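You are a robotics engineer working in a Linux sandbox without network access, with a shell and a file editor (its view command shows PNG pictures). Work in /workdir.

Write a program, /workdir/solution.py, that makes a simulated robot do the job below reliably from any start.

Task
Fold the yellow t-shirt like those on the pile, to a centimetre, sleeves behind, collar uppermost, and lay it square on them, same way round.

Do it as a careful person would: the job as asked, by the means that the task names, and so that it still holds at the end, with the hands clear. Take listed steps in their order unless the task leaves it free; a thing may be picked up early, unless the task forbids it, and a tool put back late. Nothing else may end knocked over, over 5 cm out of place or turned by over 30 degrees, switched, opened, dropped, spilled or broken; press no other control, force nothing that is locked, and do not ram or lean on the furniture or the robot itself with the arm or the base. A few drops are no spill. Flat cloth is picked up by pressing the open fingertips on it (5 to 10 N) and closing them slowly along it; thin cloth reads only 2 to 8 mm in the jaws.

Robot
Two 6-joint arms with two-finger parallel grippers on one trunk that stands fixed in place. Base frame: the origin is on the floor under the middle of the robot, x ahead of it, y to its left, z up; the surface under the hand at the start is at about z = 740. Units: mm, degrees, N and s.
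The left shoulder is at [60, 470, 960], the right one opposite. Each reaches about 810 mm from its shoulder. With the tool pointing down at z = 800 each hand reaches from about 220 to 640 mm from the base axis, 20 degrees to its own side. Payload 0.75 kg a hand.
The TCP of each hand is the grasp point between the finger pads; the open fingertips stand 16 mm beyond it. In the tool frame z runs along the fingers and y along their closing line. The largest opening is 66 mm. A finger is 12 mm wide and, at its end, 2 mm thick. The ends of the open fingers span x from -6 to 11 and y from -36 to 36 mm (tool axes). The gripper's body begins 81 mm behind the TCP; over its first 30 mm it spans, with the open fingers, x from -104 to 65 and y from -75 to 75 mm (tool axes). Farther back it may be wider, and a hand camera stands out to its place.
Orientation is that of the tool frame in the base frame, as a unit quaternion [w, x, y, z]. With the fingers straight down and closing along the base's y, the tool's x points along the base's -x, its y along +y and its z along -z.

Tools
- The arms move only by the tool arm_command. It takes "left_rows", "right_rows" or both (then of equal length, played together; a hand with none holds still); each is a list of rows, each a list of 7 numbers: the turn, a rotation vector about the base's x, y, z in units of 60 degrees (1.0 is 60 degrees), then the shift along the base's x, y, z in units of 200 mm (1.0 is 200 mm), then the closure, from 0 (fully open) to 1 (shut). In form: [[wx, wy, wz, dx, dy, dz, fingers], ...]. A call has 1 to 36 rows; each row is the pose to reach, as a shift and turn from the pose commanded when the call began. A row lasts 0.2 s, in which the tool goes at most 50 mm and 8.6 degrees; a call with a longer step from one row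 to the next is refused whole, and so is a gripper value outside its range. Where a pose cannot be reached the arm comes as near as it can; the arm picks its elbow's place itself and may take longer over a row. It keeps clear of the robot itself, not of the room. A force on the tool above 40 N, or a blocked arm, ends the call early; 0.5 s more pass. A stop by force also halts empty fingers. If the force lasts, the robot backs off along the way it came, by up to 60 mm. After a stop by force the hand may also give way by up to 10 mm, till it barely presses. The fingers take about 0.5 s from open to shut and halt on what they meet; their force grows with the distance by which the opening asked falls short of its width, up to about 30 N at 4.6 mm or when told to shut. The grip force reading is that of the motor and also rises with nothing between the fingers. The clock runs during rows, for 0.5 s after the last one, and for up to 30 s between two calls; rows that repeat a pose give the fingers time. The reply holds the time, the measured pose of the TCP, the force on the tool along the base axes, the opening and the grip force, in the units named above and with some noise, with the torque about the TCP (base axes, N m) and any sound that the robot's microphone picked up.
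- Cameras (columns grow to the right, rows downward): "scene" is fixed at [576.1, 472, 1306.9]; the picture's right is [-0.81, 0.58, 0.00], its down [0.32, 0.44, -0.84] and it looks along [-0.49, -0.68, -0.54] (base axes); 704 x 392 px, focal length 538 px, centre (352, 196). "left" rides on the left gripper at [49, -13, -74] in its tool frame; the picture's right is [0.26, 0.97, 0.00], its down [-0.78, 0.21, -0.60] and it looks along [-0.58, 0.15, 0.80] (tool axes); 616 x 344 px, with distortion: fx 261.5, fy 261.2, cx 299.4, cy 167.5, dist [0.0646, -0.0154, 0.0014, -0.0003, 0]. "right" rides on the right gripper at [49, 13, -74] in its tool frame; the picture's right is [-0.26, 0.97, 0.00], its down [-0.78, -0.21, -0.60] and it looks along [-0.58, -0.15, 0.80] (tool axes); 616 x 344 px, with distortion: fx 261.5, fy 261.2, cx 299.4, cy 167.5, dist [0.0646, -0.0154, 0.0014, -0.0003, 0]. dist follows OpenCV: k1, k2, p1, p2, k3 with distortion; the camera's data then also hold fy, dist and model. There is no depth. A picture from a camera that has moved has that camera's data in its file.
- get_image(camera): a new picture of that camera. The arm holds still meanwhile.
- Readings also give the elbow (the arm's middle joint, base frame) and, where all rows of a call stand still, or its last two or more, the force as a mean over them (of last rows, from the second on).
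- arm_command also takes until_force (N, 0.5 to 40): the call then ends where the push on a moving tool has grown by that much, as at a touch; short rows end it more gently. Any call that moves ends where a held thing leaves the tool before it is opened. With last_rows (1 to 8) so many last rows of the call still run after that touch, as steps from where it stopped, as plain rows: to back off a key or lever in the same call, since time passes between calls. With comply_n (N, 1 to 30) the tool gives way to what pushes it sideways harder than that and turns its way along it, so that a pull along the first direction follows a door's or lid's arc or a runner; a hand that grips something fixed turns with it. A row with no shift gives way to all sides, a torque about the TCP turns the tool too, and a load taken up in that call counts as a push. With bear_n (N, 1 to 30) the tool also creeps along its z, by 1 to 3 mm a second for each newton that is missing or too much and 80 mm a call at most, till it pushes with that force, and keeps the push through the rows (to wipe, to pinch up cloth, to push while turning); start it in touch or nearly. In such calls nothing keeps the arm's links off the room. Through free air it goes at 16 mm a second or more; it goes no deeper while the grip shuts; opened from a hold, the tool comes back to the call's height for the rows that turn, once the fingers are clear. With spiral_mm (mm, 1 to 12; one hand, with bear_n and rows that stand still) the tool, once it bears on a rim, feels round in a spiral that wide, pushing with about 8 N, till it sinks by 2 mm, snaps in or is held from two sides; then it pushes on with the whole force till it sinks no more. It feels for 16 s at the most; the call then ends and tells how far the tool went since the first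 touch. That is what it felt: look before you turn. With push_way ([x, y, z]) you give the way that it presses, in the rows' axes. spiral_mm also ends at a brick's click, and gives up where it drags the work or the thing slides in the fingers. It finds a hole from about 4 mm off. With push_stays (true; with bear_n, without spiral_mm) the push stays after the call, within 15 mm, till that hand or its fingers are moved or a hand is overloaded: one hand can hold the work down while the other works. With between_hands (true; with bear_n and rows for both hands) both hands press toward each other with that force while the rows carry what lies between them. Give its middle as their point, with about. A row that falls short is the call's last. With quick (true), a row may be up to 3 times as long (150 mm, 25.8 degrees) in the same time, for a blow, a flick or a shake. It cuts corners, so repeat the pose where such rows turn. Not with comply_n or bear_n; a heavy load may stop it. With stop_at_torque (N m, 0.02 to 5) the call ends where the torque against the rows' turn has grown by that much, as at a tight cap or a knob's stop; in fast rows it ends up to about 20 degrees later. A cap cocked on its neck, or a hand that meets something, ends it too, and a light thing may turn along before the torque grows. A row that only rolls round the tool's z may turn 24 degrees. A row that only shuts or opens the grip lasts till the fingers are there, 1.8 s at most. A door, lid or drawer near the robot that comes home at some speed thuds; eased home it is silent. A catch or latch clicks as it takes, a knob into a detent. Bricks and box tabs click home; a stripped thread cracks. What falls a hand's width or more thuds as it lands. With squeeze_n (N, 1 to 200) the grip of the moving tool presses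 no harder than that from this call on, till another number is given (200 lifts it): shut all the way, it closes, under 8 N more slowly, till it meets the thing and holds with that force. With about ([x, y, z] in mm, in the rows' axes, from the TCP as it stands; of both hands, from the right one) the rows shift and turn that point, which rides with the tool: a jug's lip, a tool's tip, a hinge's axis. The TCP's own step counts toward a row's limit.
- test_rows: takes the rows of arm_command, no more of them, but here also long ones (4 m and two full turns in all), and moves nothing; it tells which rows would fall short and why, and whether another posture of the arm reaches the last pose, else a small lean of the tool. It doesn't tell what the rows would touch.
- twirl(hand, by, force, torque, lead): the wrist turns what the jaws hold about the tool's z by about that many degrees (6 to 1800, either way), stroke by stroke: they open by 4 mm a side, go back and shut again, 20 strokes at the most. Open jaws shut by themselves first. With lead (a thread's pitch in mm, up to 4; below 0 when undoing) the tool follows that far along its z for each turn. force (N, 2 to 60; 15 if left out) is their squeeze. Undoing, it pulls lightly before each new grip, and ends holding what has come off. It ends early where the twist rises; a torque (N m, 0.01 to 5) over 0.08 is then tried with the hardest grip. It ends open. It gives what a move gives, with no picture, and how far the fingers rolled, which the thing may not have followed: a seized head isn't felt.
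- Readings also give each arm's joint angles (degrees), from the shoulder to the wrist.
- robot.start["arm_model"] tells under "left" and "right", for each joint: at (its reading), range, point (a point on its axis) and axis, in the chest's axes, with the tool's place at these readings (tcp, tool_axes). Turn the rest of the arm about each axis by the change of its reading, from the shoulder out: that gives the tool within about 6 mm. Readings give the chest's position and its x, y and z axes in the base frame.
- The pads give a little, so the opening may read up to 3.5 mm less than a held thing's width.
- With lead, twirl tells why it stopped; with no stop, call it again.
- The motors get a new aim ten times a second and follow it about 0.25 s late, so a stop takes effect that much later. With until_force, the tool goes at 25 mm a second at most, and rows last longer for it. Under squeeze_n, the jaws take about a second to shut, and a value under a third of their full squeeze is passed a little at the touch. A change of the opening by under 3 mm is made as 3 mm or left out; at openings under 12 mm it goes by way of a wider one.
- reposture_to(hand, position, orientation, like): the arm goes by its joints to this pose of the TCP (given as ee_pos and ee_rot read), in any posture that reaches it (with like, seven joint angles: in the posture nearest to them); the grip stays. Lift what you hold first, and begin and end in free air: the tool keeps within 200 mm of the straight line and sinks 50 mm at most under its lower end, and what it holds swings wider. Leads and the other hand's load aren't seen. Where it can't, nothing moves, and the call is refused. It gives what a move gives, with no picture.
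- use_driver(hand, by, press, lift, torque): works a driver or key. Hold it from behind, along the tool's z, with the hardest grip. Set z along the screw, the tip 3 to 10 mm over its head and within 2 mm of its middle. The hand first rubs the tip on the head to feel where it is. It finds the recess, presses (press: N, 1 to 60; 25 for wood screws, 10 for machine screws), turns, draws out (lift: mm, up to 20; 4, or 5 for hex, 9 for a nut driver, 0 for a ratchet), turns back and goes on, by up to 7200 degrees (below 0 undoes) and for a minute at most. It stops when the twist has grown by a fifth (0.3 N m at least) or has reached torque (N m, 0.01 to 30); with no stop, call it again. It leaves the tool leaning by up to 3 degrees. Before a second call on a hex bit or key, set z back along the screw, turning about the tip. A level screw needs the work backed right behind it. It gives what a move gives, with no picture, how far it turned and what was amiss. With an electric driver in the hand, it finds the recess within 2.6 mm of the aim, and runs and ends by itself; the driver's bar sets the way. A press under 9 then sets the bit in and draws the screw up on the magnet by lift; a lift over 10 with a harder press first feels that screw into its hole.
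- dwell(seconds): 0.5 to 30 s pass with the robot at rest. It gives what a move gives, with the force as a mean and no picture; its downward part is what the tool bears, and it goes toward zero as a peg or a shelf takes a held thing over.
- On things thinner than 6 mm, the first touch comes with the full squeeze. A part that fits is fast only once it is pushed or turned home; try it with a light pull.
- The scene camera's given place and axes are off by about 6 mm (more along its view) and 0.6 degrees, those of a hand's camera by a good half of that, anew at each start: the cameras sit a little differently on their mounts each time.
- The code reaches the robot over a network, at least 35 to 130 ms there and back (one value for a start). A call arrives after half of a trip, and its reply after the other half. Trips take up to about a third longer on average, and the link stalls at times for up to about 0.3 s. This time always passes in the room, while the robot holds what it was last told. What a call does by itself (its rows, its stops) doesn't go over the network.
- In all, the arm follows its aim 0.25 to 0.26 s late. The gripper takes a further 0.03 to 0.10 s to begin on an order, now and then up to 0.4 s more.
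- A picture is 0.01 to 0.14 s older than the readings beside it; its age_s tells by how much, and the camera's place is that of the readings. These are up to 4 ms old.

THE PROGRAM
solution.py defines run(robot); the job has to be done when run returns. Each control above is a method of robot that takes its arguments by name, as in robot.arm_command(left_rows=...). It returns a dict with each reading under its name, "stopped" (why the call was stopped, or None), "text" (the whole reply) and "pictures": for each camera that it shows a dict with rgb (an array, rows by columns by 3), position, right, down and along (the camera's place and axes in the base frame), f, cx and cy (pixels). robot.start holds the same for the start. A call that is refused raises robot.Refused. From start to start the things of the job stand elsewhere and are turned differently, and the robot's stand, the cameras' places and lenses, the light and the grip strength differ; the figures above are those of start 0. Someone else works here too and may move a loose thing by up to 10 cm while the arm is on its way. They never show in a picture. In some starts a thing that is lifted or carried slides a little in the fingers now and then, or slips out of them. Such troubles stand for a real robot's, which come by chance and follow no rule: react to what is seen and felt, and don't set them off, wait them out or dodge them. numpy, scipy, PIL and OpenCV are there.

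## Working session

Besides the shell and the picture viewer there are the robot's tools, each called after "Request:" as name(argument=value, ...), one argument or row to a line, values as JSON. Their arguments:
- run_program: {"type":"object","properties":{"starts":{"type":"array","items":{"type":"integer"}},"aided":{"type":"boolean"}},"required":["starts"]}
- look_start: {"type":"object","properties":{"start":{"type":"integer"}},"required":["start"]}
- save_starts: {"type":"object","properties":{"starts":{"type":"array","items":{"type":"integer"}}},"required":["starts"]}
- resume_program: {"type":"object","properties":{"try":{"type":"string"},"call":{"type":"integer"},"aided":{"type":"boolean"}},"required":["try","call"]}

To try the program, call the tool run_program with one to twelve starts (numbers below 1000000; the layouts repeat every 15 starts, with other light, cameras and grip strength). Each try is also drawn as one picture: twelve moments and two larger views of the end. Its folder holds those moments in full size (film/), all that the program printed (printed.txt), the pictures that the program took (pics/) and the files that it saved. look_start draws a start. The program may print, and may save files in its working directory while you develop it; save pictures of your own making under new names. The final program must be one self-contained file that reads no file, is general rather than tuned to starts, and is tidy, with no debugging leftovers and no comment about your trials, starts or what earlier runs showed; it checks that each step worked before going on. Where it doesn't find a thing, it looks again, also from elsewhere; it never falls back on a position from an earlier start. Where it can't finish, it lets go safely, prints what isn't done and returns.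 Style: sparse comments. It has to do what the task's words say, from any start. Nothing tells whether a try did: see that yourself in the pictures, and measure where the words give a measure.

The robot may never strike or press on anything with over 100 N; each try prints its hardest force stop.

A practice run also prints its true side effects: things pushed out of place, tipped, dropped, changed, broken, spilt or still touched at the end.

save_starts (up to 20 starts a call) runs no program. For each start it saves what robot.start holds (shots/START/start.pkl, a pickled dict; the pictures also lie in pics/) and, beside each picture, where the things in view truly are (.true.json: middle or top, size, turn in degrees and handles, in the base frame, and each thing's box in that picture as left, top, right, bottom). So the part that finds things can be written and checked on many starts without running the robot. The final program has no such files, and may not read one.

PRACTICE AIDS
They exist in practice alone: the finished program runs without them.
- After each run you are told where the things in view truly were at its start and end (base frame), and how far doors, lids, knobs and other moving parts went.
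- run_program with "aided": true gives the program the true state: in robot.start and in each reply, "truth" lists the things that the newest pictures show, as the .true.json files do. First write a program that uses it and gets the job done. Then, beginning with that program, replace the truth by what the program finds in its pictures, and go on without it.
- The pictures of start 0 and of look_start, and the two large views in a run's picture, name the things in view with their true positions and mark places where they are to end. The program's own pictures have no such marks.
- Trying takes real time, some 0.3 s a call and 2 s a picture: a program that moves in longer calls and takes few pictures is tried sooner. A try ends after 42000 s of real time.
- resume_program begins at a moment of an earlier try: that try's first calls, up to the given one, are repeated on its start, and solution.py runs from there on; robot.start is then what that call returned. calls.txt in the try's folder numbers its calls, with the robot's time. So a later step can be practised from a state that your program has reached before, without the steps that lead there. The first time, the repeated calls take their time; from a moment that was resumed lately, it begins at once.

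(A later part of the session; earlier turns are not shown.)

Request:
run_program(
  starts=[0,1,3,4,5,10,11,14],
  aided=true,
)

```text
start 0: the program ran to its end; ended at 55 s after 55 calls; force stops 0; side effects: none; picture: runs/006_start0/film.png
truly, at the start (base frame, mm): small yellow t-shirt middle [336.0, 7.0, 763.0], its own corners (two of the hem, then the upper outer ends) [[245.0, 19.0, 742.0], [291.0, -60.0, 755.0], [357.0, -94.0, 751.0], [338.0, 115.0, 741.0]], the middle of its top edge [425.0, -61.0, 754.0], 24% lying open; folded small t-shirt middle [333.0, -369.0, 791.0], turned -93.0 degrees; folded small t-shirt middle [335.0, -364.0, 770.0], turned -92.0 degrees; folded small t-shirt middle [328.0, -370.0, 750.0], turned -94.0 degrees
truly, at the end (base frame, mm): small yellow t-shirt middle [425.0, 99.0, 744.0], its own corners (two of the hem, then the upper outer ends) [[621.0, 236.0, 751.0], [623.0, -42.0, 748.0], [338.0, -36.0, 741.0], [349.0, 248.0, 741.0]], the middle of its top edge [247.0, 98.0, 742.0], 92% lying open; folded small t-shirt middle [333.0, -369.0, 791.0], turned -93.0 degrees; folded small t-shirt middle [335.0, -364.0, 770.0], turned -92.0 degrees; folded small t-shirt middle [328.0, -370.0, 750.0], turned -94.0 degrees
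1057], [551, 258, 1055]], 'lies_open': 0.19, 'neck': [551, 60, 954]}
[26] t=25.2 r=64 rows=15 | l [268 313 848] e[-7 -2 -2] F[-2  0 -4] o39.3 | r [ 273 -141  848] e[-2 -6 -2] F[ 3  4 -3] o39.1
[27] t=27.3 r=5 rows=7 | l [ 430  319 1089] e[ 0 -1 -1] F[-6  3 -4] o65.7 | r [ 429 -160 1077] e[-1  0 -3] F[-8 -7 -6] o65.9
[31] t=30.2 r=6 rows=9 | l [ 294  198 1085] e[ 4 -2 -5] F[ 7 -8  5] o65.7 | r [ 304 -148 1073] e[ 4  2 -7] F[8 8 5] o65.9
   truth {'corners': [[525, -34, 743], [523, 253, 742], [273, 309, 750], [273, -122, 742]], 'top_z': 768, 'own_corners': [[523, 253, 742], [525, -34, 743], [294, -120, 741], [304, 304, 741]], 'lies_open': 0.69, 'neck': [380, 94, 746]}
[34] t=32.9 r=5 rows=8 | l [505 243 891] e[-5  0  1] F[-7  3  0] o65.7 | r [507 -27 887] e[-4 -3 -3] F[ -9 -10  -1] o65.9
[35] t=33.9 r=2 rows=2 | l [509 242 817] e[ 0 -1  7] F[ 1 -1  2] o39.5 | r [508 -26 811] e[-3 -1  1] F[1 2 2] o40.3
[38] t=36.2 r=16 rows=5 | l [506 244 741] e[-3 -1  7] F[ 1 -2  4] o39.5 | r [511 -25 740] e[-2 -3  6] F[-4 -5  7] o40.5
[41] t=38.4 r=42 rows=6 | l [501 243 754] e[ -8  -1 -11] F[ 8 -5 -4] o2.5 | r [504 -26 745] e[ -9  -3 -20] F[ 7 11 -6] o3.4
[44] t=42.4 r=66 rows=15 | l [ 229  220 1170] e[ 4 -4  0] F[ 3 -7  6] o2.5 | r [ 223  -41 1169] e[-2  2 -1] F[ -2 -10  -9] o3.4
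   truth {'corners': [[250, -46, 897], [241, 264, 927], [189, 267, 896], [184, -66, 880]], 'top_z': 1190, 'own_corners': [[241, 229, 1170], [241, -48, 1171], [241, -55, 886], [232, 259, 902]], 'lies_open': 0.15, 'neck': [226, 95, 839]}
[46] t=46.8 r=67 rows=17 | l [608 223 753] e[-4 -1 -2] F[-13   6   2] o2.5 | r [606 -45 750] e[-6 -1 -5] F[-7 -5  4] o3.4
   truth {'corners': [[622, 229, 755], [312, 274, 745], [296, -70, 754], [614, -37, 757]], 'top_z': 772, 'own_corners': [[622, 229, 755], [614, -37, 757], [337, -37, 741], [349, 248, 741]], 'lies_open': 0.92, 'neck': [247, 98, 742]}
[48] t=48.5 r=21 rows=4 | l [610 228 825] e[ -5   0 -15] F[10 -5 -2] o39.3 | r [610 -52 812] e[ -5  -3 -28] F[ 0  0 -5] o39.3
[49] t=52.0 r=8 rows=14 | l [ 433  317 1087] e[ 3 -3 -3] F[ 9 -5  4] o65.9 | r [ 431 -159 1065] e[  1   1 -15] F[ 1  0 -4] o64.4
[53] t=54.8 r=5 rows=9 | l [ 296  196 1086] e[ 6 -4 -4] F[ 8 -7  5] o65.9 | r [ 302 -149 1074] e[ 2  1 -6] F[8 8 5] o64.4
   truth {'corners': [[623, -42, 748], [621, 236, 751], [312, 274, 745], [297, -70, 754]], 'top_z': 766, 'own_corners': [[621, 236, 751], [623, -42, 748], [338, -36, 741], [349, 248, 741]], 'lies_open': 0.92, 'neck': [247, 98, 742]}
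real time 581

start 1: the program ran to its end; ended at 56 s after 55 calls; force stops 1, the hardest at 40 N; side effects: none; picture: runs/006_start1/film.png
truly, at the start (base frame, mm): small yellow t-shirt middle [391.0, 152.0, 763.0], its own corners (two of the hem, then the upper outer ends) [[305.0, 124.0, 742.0], [381.0, 72.0, 755.0], [456.0, 70.0, 751.0], [347.0, 250.0, 741.0]], the middle of its top edge [501.0, 129.0, 754.0], 24% lying open; folded small t-shirt middle [544.0, -160.0, 791.0], turned -78.0 degrees; folded small t-shirt middle [544.0, -151.0, 770.0], turned -77.0 degrees; folded small t-shirt middle [540.0, -159.0, 750.0], turned -80.0 degrees
truly, at the end (base frame, mm): small yellow t-shirt middle [431.0, 99.0, 745.0], its own corners (two of the hem, then the upper outer ends) [[627.0, 247.0, 742.0], [637.0, -28.0, 742.0], [365.0, -36.0, 741.0], [359.0, 244.0, 741.0]], the middle of its top edge [256.0, 88.0, 742.0], 91% lying open; folded small t-shirt middle [555.0, -159.0, 791.0], turned -79.0 degrees; folded small t-shirt middle [554.0, -151.0, 770.0], turned -78.0 degrees; folded small t-shirt middle [549.0, -158.0, 750.0], turned -80.0 degrees
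] e[7 7 3] F[ 8 11  6] o65.8
   !! stops so far: 1, the hardest at 40 N
   truth {'corners': [[545, 2, 751], [530, 288, 743], [275, 323, 747], [291, -100, 746]], 'top_z': 769, 'own_corners': [[530, 288, 743], [540, 2, 742], [308, -97, 741], [310, 330, 741]], 'lies_open': 0.67, 'neck': [402, 119, 746]}
[34] t=34.1 r=6 rows=9 | l [512 279 888] e[-5  2 -2] F[-8  4 -1] o65.9 | r [528  15 895] e[2 3 5] F[ -6 -12   0] o65.8
   !! stops so far: 1, the hardest at 40 N
[35] t=35.1 r=3 rows=2 | l [515 278 812] e[-1  0  2] F[ 3 -1  2] o39.7 | r [528  13 820] e[ 2  1 10] F[0 0 2] o40.0
   !! stops so far: 1, the hardest at 40 N
[38] t=36.9 r=18 rows=5 | l [519 277 742] e[ 2 -1  6] F[-4  2 10] o39.4 | r [530  12 750] e[ 6  2 14] F[3 6 7] o40.0
   !! stops so far: 1, the hardest at 40 N
[41] t=39.3 r=53 rows=8 | l [512 275 750] e[ -6  -3 -15] F[ 5 -4 -5] o3.0 | r [519   9 751] e[ -5  -1 -14] F[ 1  2 -4] o3.8
   !! stops so far: 1, the hardest at 40 N
[44] t=43.1 r=67 rows=15 | l [ 229  239 1170] e[ 4 -4  0] F[ 5 -6  6] o3.0 | r [ 228  -10 1168] e[ 3 13 -2] F[ 0 14  5] o3.7
   !! stops so far: 1, the hardest at 40 N
   truth {'corners': [[236, -42, 906], [249, 266, 906], [182, 254, 881], [182, -67, 899]], 'top_z': 1181, 'own_corners': [[245, 239, 1170], [240, -24, 1159], [236, -42, 906], [238, 262, 896]], 'lies_open': 0.18, 'neck': [219, 90, 841]}
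[46] t=47.3 r=72 rows=17 | l [608 242 749] e[-4 -1 -6] F[-14   6   2] o3.0 | r [609 -11 778] e[-3 12 23] F[-6 -1 12] o3.7
   !! stops so far: 1, the hardest at 40 N
   truth {'corners': [[622, -23, 768], [625, 244, 750], [302, 257, 750], [313, -66, 751]], 'top_z': 783, 'own_corners': [[625, 244, 750], [622, -23, 768], [365, -36, 741], [359, 244, 741]], 'lies_open': 0.87, 'neck': [256, 88, 742]}
[48] t=49.4 r=33 rows=4 | l [611 250 815] e[ -4   2 -25] F[ 0 -1 -4] o40.0 | r [614 -27 822] e[ -1   1 -18] F[ 2  2 -4] o39.7
   !! stops so far: 1, the hardest at 40 N
[49] t=52.9 r=7 rows=14 | l [ 436  336 1084] e[ 6 -4 -6] F[10 -4  4] o64.0 | r [ 440 -132 1077] e[10  8 -3] F[6 5 2] o65.8
   !! stops so far: 1, the hardest at 40 N
[53] t=55.6 r=4 rows=9 | l [ 296  217 1087] e[ 6 -3 -3] F[ 8 -7  5] o64.0 | r [ 308 -123 1081] e[8 7 1] F[ 7 10  5] o65.8
   !! stops so far: 1, the hardest at 40 N
   truth {'corners': [[637, -28, 742], [627, 247, 742], [302, 257, 750], [313, -66, 751]], 'top_z': 772, 'own_corners': [[627, 247, 742], [637, -28, 742], [365, -36, 741], [359, 244, 741]], 'lies_open': 0.91, 'neck': [256, 88, 742]}
real time 571

start 3: the program ran to its end; ended at 33 s after 33 calls; force stops 0; side effects: none; picture: runs/006_start3/film.png
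truly, at the start (base frame, mm): small yellow t-shirt middle [419.0, 7.0, 763.0], its own corners (two of the hem, then the upper outer ends) [[330.0, 26.0, 742.0], [369.0, -57.0, 755.0], [433.0, -96.0, 751.0], [430.0, 114.0, 741.0]], the middle of its top edge [503.0, -68.0, 754.0], 24% lying open; folded small t-shirt middle [420.0, -316.0, 791.0], turned -106.0 degrees; folded small t-shirt middle [419.0, -312.0, 770.0], turned -105.0 degrees; folded small t-shirt middle [412.0, -317.0, 750.0], turned -107.0 degrees
truly, at the end (base frame, mm): small yellow t-shirt middle [363.0, 270.0, 764.0], its own corners (two of the hem, then the upper outer ends) [[397.0, 301.0, 744.0], [420.0, 201.0, 743.0], [516.0, 196.0, 752.0], [297.0, 319.0, 760.0]], the middle of its top edge [450.0, 269.0, 741.0], 24% lying open; folded small t-shirt middle [420.0, -316.0, 791.0], turned -106.0 degrees; folded small t-shirt middle [419.0, -312.0, 770.0], turned -105.0 degrees; folded small t-shirt middle [412.0, -317.0, 750.0], turned -107.0 degrees
variant {'rows': 8, 'depth': 6, 'hem': 45}
[1] t=1.9 r=5 rows=6 | l [ 274  326 1083] e[ 4 -4  3] F[ 6 -3  3] o65.9 | r [ 285 -327 1080] e[5 3 0] F[5 4 2] o65.9
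[5] t=5.6 r=7 rows=13 | l [ 476  329 1022] e[-4 -1  2] F[-9  4 -3] o65.9 | r [ 476 -298 1020] e[-4  2  0] F[-9 -4 -3] o65.9
[8] t=7.3 r=3 rows=4 | l [416 178 972] e[-3  1  2] F[-8  6 -2] o65.9 | r [ 416 -165  970] e[-3 -2  0] F[-7 -7 -2] o65.9
[11] t=10.0 r=6 rows=9 | l [397  28 978] e[-2  1 -2] F[-9 10 -3] o65.9 | r [ 303 -327 1040] e[3 3 0] F[5 3 1] o65.9
[14] t=12.1 r=4 rows=6 | l [399 155 934] e[ 0 -2 -6] F[ 7 -8  0] o65.9
[15] t=14.3 r=5 rows=8 | l [403  98 817] e[1 1 7] F[ 2 -1  3] o39.9 | r [423 -99 808] e[-5 -6 -2] F[-6 -5  1] o39.9
[18] t=16.2 r=25 rows=5 | l [404  96 745] e[ 1  0 11] F[0 0 9] o39.9 | r [429 -94 740] e[-3 -5  6] F[-9 -8 13] o39.3
[21] t=19.6 r=85 rows=12 | l [396 101 754] e[ -6   4 -11] F[ 3 -4 -5] o4.4 | r [427 -94 751] e[ -5  -5 -14] F[ 4  3 -5] o2.1
[24] t=23.5 r=86 rows=10 | l [ 540  255 1071] e[0 1 1] F[-11   2  -6] o4.4 | r [ 542 -147 1068] e[ 2 -1 -2] F[-2 -2  0] o0.6
   STOPPED stopped in row 10 (right hand): the held thing left the tool; the commanded pose is now the measured one
   !! stopped in row 10 (right hand): the held thing left the tool; the commanded pose is now the measured one
   truth {'corners': [[579, 169, 938], [549, 277, 1056], [463, 264, 967], [472, 150, 928]], 'top_z': 1086, 'own_corners': [[494, 243, 907], [496, 145, 897], [563, 236, 811], [537, 266, 1048]], 'lies_open': 0.13, 'neck': [504, 205, 877]}
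[26] t=27.5 r=92 rows=15 | l [268 316 854] e[-7  1  4] F[ 0 -1 -5] o39.5 | r [ 271 -137  851] e[-4 -2  1] F[ 2  2 -4] o39.7
[27] t=29.6 r=19 rows=7 | l [ 429  319 1094] e[-1 -1  4] F[-6  4 -4] o65.9 | r [ 426 -159 1083] e[-4  1  3] F[-9 -8 -6] o65.9
[31] t=32.5 r=5 rows=9 | l [ 293  198 1090] e[ 3 -2  0] F[ 9 -8  6] o65.9 | r [ 302 -148 1080] e[2 2 0] F[8 9 4] o65.9
   truth {'corners': [[488, 319, 747], [251, 306, 771], [278, 248, 771], [513, 186, 742]], 'top_z': 810, 'own_corners': [[397, 301, 744], [420, 201, 743], [516, 196, 752], [297, 319, 760]], 'lies_open': 0.24, 'neck': [450, 269, 741]}
not open
real time 382

start 4: the program ran to its end; ended at 56 s after 55 calls; force stops 0; side effects: none; picture: runs/006_start4/film.png
truly, at the start (base frame, mm): small yellow t-shirt middle [433.0, -40.0, 763.0], its own corners (two of the hem, then the upper outer ends) [[350.0, -76.0, 742.0], [430.0, -120.0, 755.0], [505.0, -115.0, 751.0], [379.0, 53.0, 741.0]], the middle of its top edge [545.0, -51.0, 754.0], 24% lying open; folded small t-shirt middle [380.0, -417.0, 791.0], turned -84.0 degrees; folded small t-shirt middle [381.0, -408.0, 770.0], turned -83.0 degrees; folded small t-shirt middle [376.0, -415.0, 750.0], turned -86.0 degrees
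truly, at the end (base frame, mm): small yellow t-shirt middle [438.0, 96.0, 745.0], its own corners (two of the hem, then the upper outer ends) [[625.0, 220.0, 742.0], [627.0, -43.0, 745.0], [368.0, -59.0, 741.0], [348.0, 230.0, 741.0]], the middle of its top edge [263.0, 88.0, 742.0], 93% lying open; folded small t-shirt middle [380.0, -417.0, 791.0], turned -84.0 degrees; folded small t-shirt middle [381.0, -408.0, 770.0], turned -83.0 degrees; folded small t-shirt middle [376.0, -415.0, 750.0], turned -86.0 degrees
, 1054], [550, 260, 1058]], 'lies_open': 0.21, 'neck': [561, 68, 948]}
[26] t=27.9 r=58 rows=15 | l [269 317 850] e[-6  2  0] F[ 0  0 -5] o39.8 | r [ 272 -137  847] e[-3 -2 -3] F[ 2  4 -3] o40.0
[27] t=30.0 r=5 rows=7 | l [ 429  320 1092] e[-1  0  2] F[-7  4 -5] o65.8 | r [ 427 -161 1074] e[-3 -1 -6] F[-6 -4 -4] o66.0
[31] t=32.8 r=5 rows=9 | l [ 293  199 1088] e[ 3 -1 -2] F[ 7 -6  4] o65.8 | r [ 303 -149 1075] e[ 3  1 -5] F[8 9 5] o66.0
   truth {'corners': [[539, -2, 744], [539, 272, 745], [280, 316, 752], [299, -123, 747]], 'top_z': 769, 'own_corners': [[536, 261, 745], [530, -8, 741], [307, -116, 750], [307, 312, 741]], 'lies_open': 0.67, 'neck': [402, 104, 746]}
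[34] t=35.2 r=5 rows=8 | l [520 254 891] e[-6  3  1] F[-8  3  0] o65.8 | r [515  -2 885] e[-5 -4 -5] F[-10  -9   0] o66.0
[35] t=36.2 r=2 rows=2 | l [524 253 815] e[-1  2  5] F[0 0 2] o39.8 | r [517   0 811] e[-3 -2  1] F[-1 -2  3] o40.5
[38] t=38.2 r=19 rows=5 | l [526 251 741] e[-1  2  9] F[-3  2 11] o39.6 | r [523   7 749] e[ 1  3 17] F[-4 -4 15] o40.5
[41] t=40.5 r=50 rows=7 | l [518 252 751] e[ -9   3 -14] F[ 2 -1 -4] o3.9 | r [513   5 750] e[ -9   1 -15] F[ 9 10 -1] o1.9
[44] t=44.3 r=114 rows=15 | l [ 227  212 1170] e[ 2 -3  0] F[ 5 -7  6] o3.9 | r [ 225  -29 1162] e[ 0  6 -8] F[ 4 12  7] o1.9
   truth {'corners': [[259, -54, 873], [241, 253, 895], [183, 268, 884], [188, -55, 868]], 'top_z': 1181, 'own_corners': [[230, 212, 1169], [251, -43, 1163], [249, -57, 870], [226, 255, 887]], 'lies_open': 0.16, 'neck': [243, 103, 832]}
[46] t=48.3 r=102 rows=16 | l [606 215 752] e[-6  1 -3] F[-12   4   1] o3.9 | r [606 -35 756] e[-6  0  1] F[-9 -6  6] o1.9
   truth {'corners': [[624, -41, 756], [600, 235, 753], [318, 265, 744], [319, -76, 760]], 'top_z': 770, 'own_corners': [[611, 213, 753], [624, -41, 756], [368, -59, 741], [348, 230, 741]], 'lies_open': 0.91, 'neck': [263, 88, 742]}
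[48] t=50.3 r=24 rows=3 | l [608 221 820] e[ -7   1 -20] F[10 -5 -3] o40.0 | r [608 -44 812] e[ -7  -5 -28] F[ 1  1 -4] o39.8
[49] t=52.7 r=6 rows=9 | l [ 434  317 1084] e[ 4 -3 -6] F[ 9 -4  4] o66.0 | r [ 433 -155 1069] e[  3   5 -11] F[10  9  5] o65.6
[53] t=55.6 r=5 rows=9 | l [ 293  199 1087] e[ 3 -1 -3] F[ 8 -6  4] o66.0 | r [ 303 -149 1075] e[ 3  1 -5] F[7 9 5] o65.6
   truth {'corners': [[627, -43, 745], [625, 231, 742], [318, 265, 745], [318, -78, 758]], 'top_z': 770, 'own_corners': [[625, 220, 742], [627, -43, 745], [368, -59, 741], [348, 230, 741]], 'lies_open': 0.93, 'neck': [263, 88, 742]}
real time 685

start 5: the program ran to its end; ended at 57 s after 55 calls; force stops 0; side effects: none; picture: runs/006_start5/film.png
truly, at the start (base frame, mm): small yellow t-shirt middle [381.0, -4.0, 763.0], its own corners (two of the hem, then the upper outer ends) [[290.0, -11.0, 742.0], [351.0, -79.0, 755.0], [423.0, -99.0, 751.0], [361.0, 101.0, 741.0]], the middle of its top edge [482.0, -53.0, 754.0], 24% lying open; folded small t-shirt middle [326.0, -330.0, 791.0], turned -77.0 degrees; folded small t-shirt middle [325.0, -321.0, 770.0], turned -76.0 degrees; folded small t-shirt middle [321.0, -329.0, 750.0], turned -79.0 degrees
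truly, at the end (base frame, mm): small yellow t-shirt middle [428.0, 81.0, 745.0], its own corners (two of the hem, then the upper outer ends) [[625.0, 226.0, 751.0], [623.0, -58.0, 749.0], [361.0, -68.0, 741.0], [353.0, 253.0, 741.0]], the middle of its top edge [251.0, 72.0, 742.0], 92% lying open; folded small t-shirt middle [326.0, -330.0, 791.0], turned -77.0 degrees; folded small t-shirt middle [325.0, -321.0, 770.0], turned -76.0 degrees; folded small t-shirt middle [321.0, -329.0, 750.0], turned -79.0 degrees
39, -152, 1078], [550, 261, 1046]], 'lies_open': 0.17, 'neck': [541, 51, 974]}
[26] t=26.5 r=59 rows=15 | l [268 316 849] e[-7  1 -1] F[-1 -1 -4] o39.6 | r [ 275 -136  846] e[ 0 -1 -4] F[ 1  3 -3] o39.6
[27] t=28.6 r=5 rows=7 | l [ 427  320 1088] e[-3  0 -2] F[-6  3 -5] o65.6 | r [ 428 -160 1080] e[-2  0  0] F[-9 -8 -6] o66.0
[31] t=31.5 r=5 rows=9 | l [ 294  199 1087] e[ 4 -1 -3] F[ 8 -8  5] o65.6 | r [ 303 -146 1077] e[ 3  4 -3] F[8 8 5] o66.0
   truth {'corners': [[527, -21, 742], [517, 268, 742], [262, 308, 748], [268, -118, 745]], 'top_z': 766, 'own_corners': [[517, 268, 742], [527, -21, 742], [290, -119, 751], [300, 310, 741]], 'lies_open': 0.7, 'neck': [369, 93, 746]}
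[34] t=34.1 r=5 rows=8 | l [497 258 887] e[-6  1 -3] F[-7  4  0] o65.6 | r [510 -14 886] e[-3 -2 -4] F[ -8 -10   0] o66.0
[35] t=35.1 r=2 rows=2 | l [503 257 814] e[ 0 -1  4] F[2 0 3] o40.4 | r [511 -11 811] e[-2  0  1] F[1 2 2] o39.6
[38] t=37.0 r=17 rows=5 | l [502 257 741] e[-2 -1  7] F[-1  1  9] o40.4 | r [514 -10 746] e[ 0  2 12] F[-5 -7 11] o39.6
[41] t=39.9 r=54 rows=7 | l [494 256 753] e[-10  -2 -12] F[ 4 -3 -5] o2.8 | r [506 -12 749] e[ -8   0 -16] F[ 7 12 -4] o2.0
[44] t=43.8 r=75 rows=15 | l [ 228  221 1170] e[ 3 -3  0] F[ 5 -6  6] o2.8 | r [ 225  -36 1163] e[ 0  8 -7] F[1 8 1] o2.0
   truth {'corners': [[248, -46, 885], [240, 259, 961], [197, 272, 899], [196, -63, 867]], 'top_z': 1184, 'own_corners': [[239, 219, 1169], [233, -47, 1160], [248, -43, 877], [242, 255, 908]], 'lies_open': 0.15, 'neck': [215, 103, 826]}
[46] t=48.1 r=73 rows=17 | l [604 219 753] e[-8 -6 -2] F[-13   5   2] o2.8 | r [604 -39 755] e[-8  5  0] F[-6 -4  6] o2.0
   truth {'corners': [[615, -55, 754], [618, 220, 755], [307, 247, 748], [302, -83, 753]], 'top_z': 772, 'own_corners': [[618, 220, 755], [615, -55, 754], [361, -68, 741], [351, 252, 741]], 'lies_open': 0.9, 'neck': [250, 72, 742]}
[48] t=49.9 r=25 rows=4 | l [610 230 824] e[ -5   0 -16] F[13 -6 -2] o39.6 | r [610 -52 816] e[ -5  -3 -24] F[ 1 -1 -4] o40.0
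[49] t=53.4 r=8 rows=14 | l [ 434  317 1084] e[ 4 -3 -6] F[ 9 -5  3] o64.4 | r [ 432 -155 1069] e[  2   5 -11] F[ 0  0 -4] o66.0
[53] t=56.3 r=5 rows=9 | l [ 294  199 1086] e[ 4 -1 -4] F[ 8 -7  5] o64.4 | r [ 302 -148 1077] e[ 2  2 -3] F[7 9 5] o66.0
   truth {'corners': [[623, -58, 749], [625, 226, 751], [309, 246, 747], [302, -84, 752]], 'top_z': 772, 'own_corners': [[625, 226, 751], [623, -58, 749], [361, -68, 741], [353, 253, 741]], 'lies_open': 0.92, 'neck': [251, 72, 742]}
real time 593

start 10: the program ran to its end; ended at 32 s after 33 calls; force stops 0; side effects: none; picture: runs/006_start10/film.png
truly, at the start (base frame, mm): small yellow t-shirt middle [425.0, -96.0, 763.0], its own corners (two of the hem, then the upper outer ends) [[334.0, -102.0, 742.0], [394.0, -171.0, 755.0], [466.0, -192.0, 751.0], [406.0, 9.0, 741.0]], the middle of its top edge [525.0, -146.0, 754.0], 24% lying open; folded small t-shirt middle [504.0, -377.0, 791.0], turned -88.0 degrees; folded small t-shirt middle [505.0, -371.0, 770.0], turned -87.0 degrees; folded small t-shirt middle [500.0, -379.0, 750.0], turned -90.0 degrees
truly, at the end (base frame, mm): small yellow t-shirt middle [381.0, 279.0, 761.0], its own corners (two of the hem, then the upper outer ends) [[391.0, 259.0, 742.0], [504.0, 227.0, 749.0], [484.0, 334.0, 741.0], [275.0, 283.0, 741.0]], the middle of its top edge [476.0, 255.0, 742.0], 27% lying open; folded small t-shirt middle [504.0, -377.0, 791.0], turned -88.0 degrees; folded small t-shirt middle [505.0, -371.0, 770.0], turned -87.0 degrees
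variant {'rows': 4, 'depth': 6, 'hem': 0}
[1] t=2.2 r=5 rows=7 | l [ 273  325 1083] e[ 3 -5  3] F[ 5 -3  2] o66.0 | r [ 283 -326 1081] e[3 4 1] F[6 3 2] o66.0
[5] t=5.7 r=9 rows=13 | l [ 476  329 1023] e[-4 -1  3] F[-8  4 -3] o66.0 | r [ 476 -298 1020] e[-4  2  0] F[-8 -3 -3] o66.0
[8] t=7.8 r=5 rows=6 | l [426  72 967] e[ 1 -2 -3] F[ 6 -7  2] o66.0 | r [ 426 -268  962] e[ 1 -2 -8] F[8 5 0] o66.0
[11] t=11.0 r=7 rows=10 | l [407 -74 978] e[ 2  2 -2] F[-6  9 -2] o66.0 | r [ 303 -326 1040] e[3 4 0] F[4 3 1] o66.0
[14] t=13.1 r=4 rows=6 | l [405  54 928] e[  0   0 -12] F[ 12 -14   1] o66.0
[15] t=15.3 r=5 rows=8 | l [384 -13 815] e[0 1 5] F[ 1 -2  3] o40.0 | r [ 453 -192  810] e[-7 -1  0] F[-6 -4  1] o39.8
[18] t=17.0 r=29 rows=5 | l [386 -15 746] e[ 1  0 12] F[-5  7 12] o39.8 | r [ 462 -192  742] e[-4 -2  8] F[-9 -5 14] o38.5
[21] t=19.4 r=77 rows=8 | l [379 -10 750] e[ -6   5 -15] F[ 5 -8 -4] o4.0 | r [ 461 -194  754] e[ -5  -4 -11] F[ 6  4 -4] o2.0
[24] t=23.6 r=105 rows=13 | l [ 539  252 1071] e[-1 -2  1] F[-1 -1  0] o3.7 | r [ 540 -148 1071] e[ 0 -2  1] F[-13  -5  -6] o0.7
   STOPPED stopped in row 13 (right hand): the held thing left the tool; the commanded pose is now the measured one
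   !! stopped in row 13 (right hand): the held thing left the tool; the commanded pose is now the measured one
   truth {'corners': [[612, 286, 927], [540, 341, 829], [462, 230, 933], [558, 164, 893]], 'top_z': 1078, 'own_corners': [[487, 224, 891], [580, 190, 847], [541, 324, 806], [524, 266, 1050]], 'lies_open': 0.14, 'neck': [538, 218, 862]}
[26] t=27.6 r=79 rows=15 | l [269 315 853] e[-6  0  3] F[ 0  0 -6] o39.8 | r [ 272 -135  847] e[-3  0 -3] F[ 2  4 -4] o39.6
[27] t=29.6 r=5 rows=7 | l [ 428  318 1092] e[-2 -2  2] F[-7  5 -5] o65.8 | r [ 428 -159 1082] e[-2  1  2] F[-8 -8 -6] o65.8
[31] t=32.3 r=5 rows=9 | l [ 294  198 1091] e[ 4 -2  1] F[ 9 -8  6] o65.8 | r [ 303 -147 1078] e[ 3  3 -2] F[6 9 5] o65.8
   truth {'corners': [[511, 233, 742], [504, 361, 768], [252, 287, 774], [356, 198, 759]], 'top_z': 799, 'own_corners': [[391, 259, 742], [504, 227, 749], [484, 334, 741], [275, 283, 741]], 'lies_open': 0.27, 'neck': [476, 255, 742]}
not open
real time 367

start 11: the program ran to its end; ended at 52 s after 55 calls; force stops 0; side effects: none; picture: runs/006_start11/film.png
truly, at the start (base frame, mm): small yellow t-shirt middle [390.0, 34.0, 763.0], its own corners (two of the hem, then the upper outer ends) [[299.0, 42.0, 742.0], [348.0, -35.0, 755.0], [416.0, -67.0, 751.0], [387.0, 141.0, 741.0]], the middle of its top edge [482.0, -31.0, 754.0], 24% lying open; folded small t-shirt middle [472.0, -287.0, 791.0], turned -59.0 degrees; folded small t-shirt middle [468.0, -286.0, 770.0], turned -58.0 degrees; folded small t-shirt middle [467.0, -293.0, 750.0], turned -61.0 degrees
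truly, at the end (base frame, mm): small yellow t-shirt middle [410.0, -17.0, 751.0], its own corners (two of the hem, then the upper outer ends) [[502.0, -60.0, 741.0], [616.0, -44.0, 741.0], [333.0, -65.0, 759.0], [246.0, 99.0, 749.0]], the middle of its top edge [296.0, -116.0, 752.0], 48% lying open; folded small t-shirt middle [472.0, -287.0, 791.0], turned -59.0 degrees; folded small t-shirt middle [468.0, -286.0, 770.0], turned -58.0 degrees; folded small t-shirt middle [467.0, -293.0, 750.0], turned -61.0 degrees
, [540, 253, 1059]], 'lies_open': 0.22, 'neck': [570, 60, 968]}
[26] t=25.1 r=64 rows=15 | l [271 315 852] e[-4  0  2] F[ 0 -1 -4] o40.0 | r [ 273 -136  847] e[-2 -1 -3] F[ 2  4 -4] o40.0
[27] t=27.3 r=4 rows=7 | l [ 430  320 1095] e[0 0 5] F[-6  4 -4] o65.8 | r [ 428 -159 1081] e[-2  1  1] F[-10 -10  -8] o66.0
[31] t=30.0 r=5 rows=9 | l [ 295  198 1089] e[ 5 -2 -1] F[ 8 -7  4] o65.8 | r [ 304 -147 1075] e[ 4  3 -5] F[ 7 10  5] o66.0
   truth {'corners': [[539, -18, 752], [535, 267, 743], [281, 306, 755], [284, -127, 751]], 'top_z': 767, 'own_corners': [[535, 267, 743], [527, -18, 742], [300, -123, 756], [311, 297, 744]], 'lies_open': 0.68, 'neck': [395, 94, 746]}
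[34] t=32.4 r=5 rows=8 | l [520 259 893] e[-4  2  3] F[-8  4  0] o65.8 | r [511 -12 885] e[-6 -5 -5] F[-10 -10  -1] o66.0
[35] t=33.4 r=2 rows=2 | l [524 258 817] e[-1  0  7] F[ 1 -1  2] o39.7 | r [515  -9 812] e[-3 -1  2] F[2 2 2] o39.7
[38] t=35.2 r=17 rows=5 | l [524 258 744] e[-1  1  7] F[1 0 3] o39.7 | r [517  -7 746] e[-2  0  9] F[-10  -8  10] o39.7
[41] t=37.4 r=45 rows=7 | l [517 260 753] e[ -9   3 -12] F[ 4 -2 -4] o0.0 | r [511  -9 747] e[ -8  -2 -18] F[ 8  9 -4] o3.8
[44] t=41.2 r=68 rows=15 | l [ 228  219 1173] e[ 3 -4  3] F[ 4 -5  6] o0.0 | r [ 225  -36 1163] e[ 0  6 -7] F[ 4 11  8] o3.8
   truth {'corners': [[301, 25, 912], [214, 81, 769], [169, -90, 944], [267, -118, 822]], 'top_z': 1183, 'own_corners': [[261, -73, 931], [233, -35, 1161], [182, -93, 891], [209, 69, 759]], 'lies_open': 0.16, 'neck': [259, -121, 824]}
[46] t=45.2 r=64 rows=16 | l [607 226 755] e[-5  3  0] F[-11   4   0] o0.0 | r [607 -45 752] e[-5 -3 -3] F[-11  -7   3] o3.8
   truth {'corners': [[630, -30, 758], [251, 110, 749], [254, -96, 760], [593, -68, 744]], 'top_z': 780, 'own_corners': [[502, -60, 741], [613, -40, 750], [333, -65, 758], [246, 99, 749]], 'lies_open': 0.47, 'neck': [296, -116, 752]}
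[48] t=46.7 r=23 rows=3 | l [612 228 824] e[ -3   0 -16] F[14 -7 -1] o40.0 | r [606 -50 812] e[ -9  -3 -28] F[ 0  0 -5] o39.8
[49] t=48.9 r=9 rows=8 | l [ 435  317 1086] e[ 5 -3 -4] F[ 8 -5  3] o65.6 | r [ 432 -156 1067] e[  2   4 -13] F[ 4  2 -2] o65.8
[53] t=51.6 r=5 rows=9 | l [ 294  198 1089] e[ 4 -2 -1] F[ 7 -6  4] o65.6 | r [ 302 -148 1075] e[ 2  2 -5] F[ 7 10  5] o65.8
   truth {'corners': [[624, -9, 743], [250, 110, 749], [254, -96, 759], [635, -41, 748]], 'top_z': 773, 'own_corners': [[502, -60, 741], [616, -44, 741], [333, -65, 759], [246, 99, 749]], 'lies_open': 0.48, 'neck': [296, -116, 752]}
real time 546

start 14: the program ran to its end; ended at 55 s after 55 calls; force stops 0; side effects: none; picture: runs/006_start14/film.png
truly, at the start (base frame, mm): small yellow t-shirt middle [343.0, -44.0, 763.0], its own corners (two of the hem, then the upper outer ends) [[254.0, -27.0, 742.0], [295.0, -109.0, 755.0], [359.0, -147.0, 751.0], [352.0, 63.0, 741.0]], the middle of its top edge [428.0, -118.0, 754.0], 24% lying open; folded small t-shirt middle [353.0, -411.0, 791.0], turned -90.0 degrees; folded small t-shirt middle [354.0, -406.0, 770.0], turned -89.0 degrees; folded small t-shirt middle [349.0, -412.0, 750.0], turned -92.0 degrees
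truly, at the end (base frame, mm): small yellow t-shirt middle [439.0, 66.0, 745.0], its own corners (two of the hem, then the upper outer ends) [[626.0, 222.0, 746.0], [623.0, -49.0, 747.0], [376.0, -63.0, 741.0], [367.0, 234.0, 741.0]], the middle of its top edge [264.0, 49.0, 742.0], 90% lying open; folded small t-shirt middle [353.0, -411.0, 791.0], turned -90.0 degrees; folded small t-shirt middle [354.0, -406.0, 770.0], turned -89.0 degrees; folded small t-shirt middle [349.0, -412.0, 750.0], turned -92.0 degrees
42, -152, 1068], [543, 261, 1050]], 'lies_open': 0.17, 'neck': [543, 57, 973]}
[26] t=25.9 r=63 rows=15 | l [270 315 852] e[-5  0  2] F[-1 -1 -4] o40.1 | r [ 274 -139  846] e[-1 -4 -4] F[ 3  4 -4] o39.3
[27] t=27.9 r=4 rows=7 | l [ 426  322 1091] e[-4  2  1] F[-7  5 -5] o65.9 | r [ 427 -160 1079] e[-3  0 -1] F[-8 -8 -6] o65.7
[31] t=30.7 r=6 rows=9 | l [ 294  199 1088] e[ 4 -1 -2] F[ 8 -7  5] o65.9 | r [ 304 -148 1076] e[ 4  2 -4] F[6 8 4] o65.7
   truth {'corners': [[509, -19, 750], [511, 252, 742], [263, 313, 754], [264, -116, 744]], 'top_z': 768, 'own_corners': [[511, 252, 742], [500, -14, 746], [292, -118, 743], [295, 305, 741]], 'lies_open': 0.68, 'neck': [364, 94, 746]}
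[34] t=33.6 r=6 rows=10 | l [494 240 888] e[-7  2 -2] F[-8  5  0] o65.9 | r [488  -3 885] e[-3 -3 -5] F[-9 -8  1] o65.7
[35] t=34.7 r=3 rows=2 | l [497 239 817] e[-3  0  7] F[ 2 -1  3] o39.7 | r [488   0 809] e[-3 -1 -1] F[1 1 2] o40.1
[38] t=36.6 r=15 rows=5 | l [501 240 741] e[-3  1  7] F[0 0 8] o39.9 | r [491   3 744] e[-2  2 10] F[-7 -7 12] o40.3
[41] t=38.9 r=43 rows=7 | l [493 242 753] e[-10   4 -12] F[ 1 -2 -5] o3.0 | r [485  -2 745] e[ -8  -4 -20] F[12 11 -5] o3.6
[44] t=42.8 r=69 rows=15 | l [ 232  209 1171] e[ 7 -1  1] F[ 5 -6  6] o3.0 | r [ 229  -20 1162] e[ 4  9 -8] F[ 4 11  7] o3.6
   truth {'corners': [[264, -66, 891], [262, 256, 897], [233, 268, 923], [193, -79, 876]], 'top_z': 1187, 'own_corners': [[233, 225, 1174], [225, -30, 1168], [254, -72, 879], [244, 256, 885]], 'lies_open': 0.15, 'neck': [231, 71, 820]}
[46] t=47.4 r=81 rows=19 | l [605 208 754] e[-7 -1 -1] F[-15   4   2] o3.0 | r [606 -24 758] e[-6  5  3] F[0 1 6] o3.6
   truth {'corners': [[609, -69, 741], [606, 222, 750], [303, 208, 749], [323, -103, 753]], 'top_z': 776, 'own_corners': [[606, 222, 750], [609, -50, 749], [376, -63, 741], [367, 234, 741]], 'lies_open': 0.85, 'neck': [264, 48, 742]}
[48] t=49.2 r=27 rows=4 | l [609 218 824] e[ -6   4 -16] F[14 -4 -2] o40.1 | r [610 -37 813] e[ -5  -3 -27] F[ 3  1 -4] o39.7
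[49] t=51.8 r=5 rows=10 | l [ 433  317 1081] e[ 3 -3 -9] F[ 1 -1 -3] o65.9 | r [ 432 -154 1065] e[  2   6 -15] F[ 1  2 -2] o65.7
[53] t=54.7 r=5 rows=9 | l [ 295  197 1088] e[ 5 -3 -2] F[ 8 -8  4] o65.9 | r [ 303 -149 1074] e[ 3  1 -6] F[7 9 4] o65.7
   truth {'corners': [[628, -61, 751], [626, 222, 746], [303, 208, 748], [323, -103, 751]], 'top_z': 772, 'own_corners': [[626, 222, 746], [623, -49, 747], [376, -63, 741], [367, 234, 741]], 'lies_open': 0.9, 'neck': [264, 49, 742]}
real time 599
```

```bash
cd /workdir; ls; ls dev tmp runs; cat dev/core.py
```

```text
dev
pics
runs
shots
solution.py
start0
tmp
dev:
ba.py
core.py
cover.py
dbg.py
e1.py
e2.py
e3.py
e4.py
fit.py
kin.py
lib0.py
mock.py
mont.py
prim.py
vis.py

runs:
002_start1
003_start0
004_start5
005_start0
005_start11
005_start5
005_start8
006_start0
006_start1
006_start10
006_start11
006_start14
006_start3
006_start4
006_start5

tmp:
a.png
b.png
ba0.pkl
dry.py
log.pkl
m0.png
m1.png
import itertools

import cv2
import numpy as np
from scipy import ndimage, optimize
from scipy.spatial.transform import Rotation

HANDS = ("left", "right")
SIDE = {"left": 1, "right": -1}
TABLE = 740.0
UP = np.array([0.0, 0.0, 1.0])
TIP = 16.0
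JAW = 66.0


class Trouble(Exception):
    pass


def unit(v):
    v = np.asarray(v, float)
    return v / (np.linalg.norm(v, axis=-1, keepdims=True) + 1e-9)


def heading(deg):
    return np.array([np.cos(np.radians(deg)), np.sin(np.radians(deg))])


def bearing(v):
    return np.degrees(np.arctan2(v[1], v[0]))


def wrap(deg):
    return (deg + 180) % 360 - 180


def at(xy, height):
    return np.array([xy[0], xy[1], TABLE + height])


def turn(rotvec_deg):
    return Rotation.from_rotvec(rotvec_deg, degrees=True).as_matrix()


def turn_between(a, b):
    return Rotation.from_matrix(b @ a.T).as_rotvec(degrees=True)


def tool(yaw, lean=0.0):
    """Fingers down, closing across the heading yaw, with their tips swung ahead by lean."""
    return turn([0, 0, yaw]) @ turn([0, -lean, 0]) @ np.diag([-1.0, 1.0, -1.0])


class Arm:
    """Reach and calibration of one arm. Poses are those of the point between the fingertips."""

    def __init__(self, hand, start):
        model = start["arm_model"][hand]
        points = np.array(model["point"]) + start["chest position"]
        self.shoulder = points[1]
        self.upper = np.linalg.norm(points[3] - points[1])
        self.fore = np.linalg.norm(points[5] - points[3])
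        self.length = np.linalg.norm(np.array(model["tcp"]) - model["point"][5]) + TIP
        self.offsets = np.zeros(6)

    def chain(self, tip, R):
        """Joint axes, points on them, and the room left to the arm's limits (about mm)."""
        wrist = tip - self.length * R[:, 2]
        d = wrist - self.shoulder
        span, out = np.linalg.norm(d), unit(d * [1, 1, 0])
        a, b = self.upper, self.fore
        bend = np.arccos(np.clip((a * a + span * span - b * b) / (2 * a * span), -1, 1))
        drop = np.arctan2(d @ out, d[2]) - bend
        elbow = self.shoulder + a * (np.sin(drop) * out + np.cos(drop) * UP)
        across, forearm = np.cross(UP, out), unit(wrist - elbow)
        hinge = unit(np.cross(forearm, R[:, 2]))
        pitch = np.degrees(np.arccos(np.clip(forearm @ R[:, 2], -1, 1)))
        roll = np.degrees(np.arccos(np.clip(hinge @ R[:, 1], -1, 1)))
        room = min(a + b - 6 - span, 3 * (80 - np.degrees(drop)), 3 * (123 - pitch), 3 * (pitch - 8),
                   3 * (165 - roll), d @ out - 90)
        axes = np.array([UP, across, across, forearm, hinge, R[:, 2]])
        return axes, np.array([self.shoulder, self.shoulder, elbow, wrist, wrist, wrist]), room

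    def room(self, tip, R):
        return self.chain(tip, R)[2]

    def error(self, tip, R):
        """Turn (degrees) and shift from the read pose to the true one."""
        axes, points, _ = self.chain(tip, R)
        return self.offsets @ axes, np.radians(self.offsets) @ np.cross(axes, tip - points)

    def reachable(self, tip, R, need=8.0):
        """R, leaned away from the shoulder as far as it takes to reach tip."""
        axis = np.cross(unit((tip - self.shoulder) * [1, 1, 0]), UP)
        leaned = [turn(axis * deg) @ R for deg in range(0, 80, 2)]
        for Q in leaned:
            if self.room(tip, Q) >= need:
                return Q
        return max(leaned, key=lambda Q: self.room(tip, Q))


class Rig:
    """Moves both hands along paths given as true fingertip poses."""

    def __init__(self, robot):
        self.robot = robot
        self.reply = robot.start
        self.arms = {h: Arm(h, robot.start) for h in HANDS}
        self.told = {h: self.read(h) for h in HANDS}
        self.goal = {h: self.pose(h) for h in HANDS}
        self.trim = {h: np.zeros(3) for h in HANDS}
        self.closure = {h: float(np.clip(1 - self.opening(h) / JAW, 0, 1)) for h in HANDS}

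    def read(self, hand):
        R = Rotation.from_quat(np.roll(self.reply[hand + "_ee_rot"], -1)).as_matrix()
        return np.array(self.reply[hand + "_ee_pos"]) + TIP * R[:, 2], R

    def pose(self, hand):
        tip, R = self.read(hand)
        spin, shift = self.arms[hand].error(tip, R)
        return tip + shift, turn(spin) @ R

    def tip(self, hand):
        return self.pose(hand)[0]

    def opening(self, hand):
        return self.reply[hand + "_opening"]

    def force(self, hand):
        return np.array(self.reply[hand + "_contact_force"])

    def aim(self, hand, tip, R):
        R = self.arms[hand].reachable(tip, R)
        spin, shift = self.arms[hand].error(tip, R)
        return tip - shift + self.trim[hand], turn(-spin) @ R

    def follow(self, paths, speed=45.0):
        """paths: hand -> waypoints (tip, R, closure), passed together; None keeps a value."""
        count = max(len(p) for p in paths.values())
        rows = {h: [(*self.told[h], self.closure[h])] for h in paths}
        for i in range(count):
            legs = {}
            for h, path in paths.items():
                tip, R, closure = (*path[min(i, len(path) - 1)], None, None)[:3]
                begin = (*self.goal[h], self.closure[h])
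                end = [old if new is None else new for old, new in zip(begin, (tip, R, closure))]
                legs[h] = begin, end, turn_between(begin[1], end[1])
                self.goal[h], self.closure[h] = (np.array(end[0], float), end[1]), end[2]
            steps = max(max(np.linalg.norm(e[0] - b[0]) / speed, np.linalg.norm(w) / 8) for b, e, w in legs.values())
            steps = max(1, int(np.ceil(steps - 1e-6)))
            for u in np.arange(1, steps + 1) / steps:
                self._extend(rows, {h: (*self.aim(h, b[0] + u * (e[0] - b[0]), turn(u * w) @ b[1]),
                                        b[2] + u * (e[2] - b[2])) for h, (b, e, w) in legs.items()})
        total = len(next(iter(rows.values())))
        return all(self._send({h: r[i:i + 36] for h, r in rows.items()}) for i in range(1, total, 36))

    @staticmethod
    def _extend(rows, new):
        last = {h: rows[h][-1] for h in rows}
        spins = {h: turn_between(last[h][1], new[h][1]) for h in rows}
        parts = max(max((np.linalg.norm(new[h][0] - last[h][0]) + 2.5) / 49.5, np.linalg.norm(spins[h]) / 8.5)
                    for h in rows)
        parts = int(np.ceil(parts))
        for u in np.arange(1, parts + 1) / parts:
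            for h, (tip, R, closure) in last.items():
                rows[h].append((tip + u * (new[h][0] - tip), turn(u * spins[h]) @ R,
                                closure + u * (new[h][2] - closure)))

    def _send(self, rows):
        call = {}
        for h, path in rows.items():
            tip0, R0 = self.told[h]
            call[h + "_rows"] = [[*map(float, turn_between(R0, R) / 60),
                                  *map(float, (tip - tip0 - TIP * (R - R0)[:, 2]) / 200),
                                  float(np.clip(closure, 0, 1))] for tip, R, closure in path]
            self.told[h] = path[-1][:2]
        self.reply = self.robot.arm_command(**call)
        if not self.reply["stopped"] and "out of reach" not in self.reply["text"]:
            return True
        for h in rows:
            self.told[h], self.goal[h], self.trim[h] = self.read(h), self.pose(h), np.zeros(3)
        return False

    def move(self, goals, speed=45.0):
        return self.follow({h: [g] for h, g in goals.items()}, speed)

    def take_up_error(self, hands, gain=0.8):
        """Lets the next aims make up for how far the hands rest beside their goals."""
        for h in hands:
            self.trim[h] = np.clip(self.trim[h] + gain * (self.goal[h][0] - self.tip(h)) * [1, 1, 0], -20, 20)

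    def picture(self, camera):
        return self.robot.get_image(camera=camera)["pictures"][camera]
```

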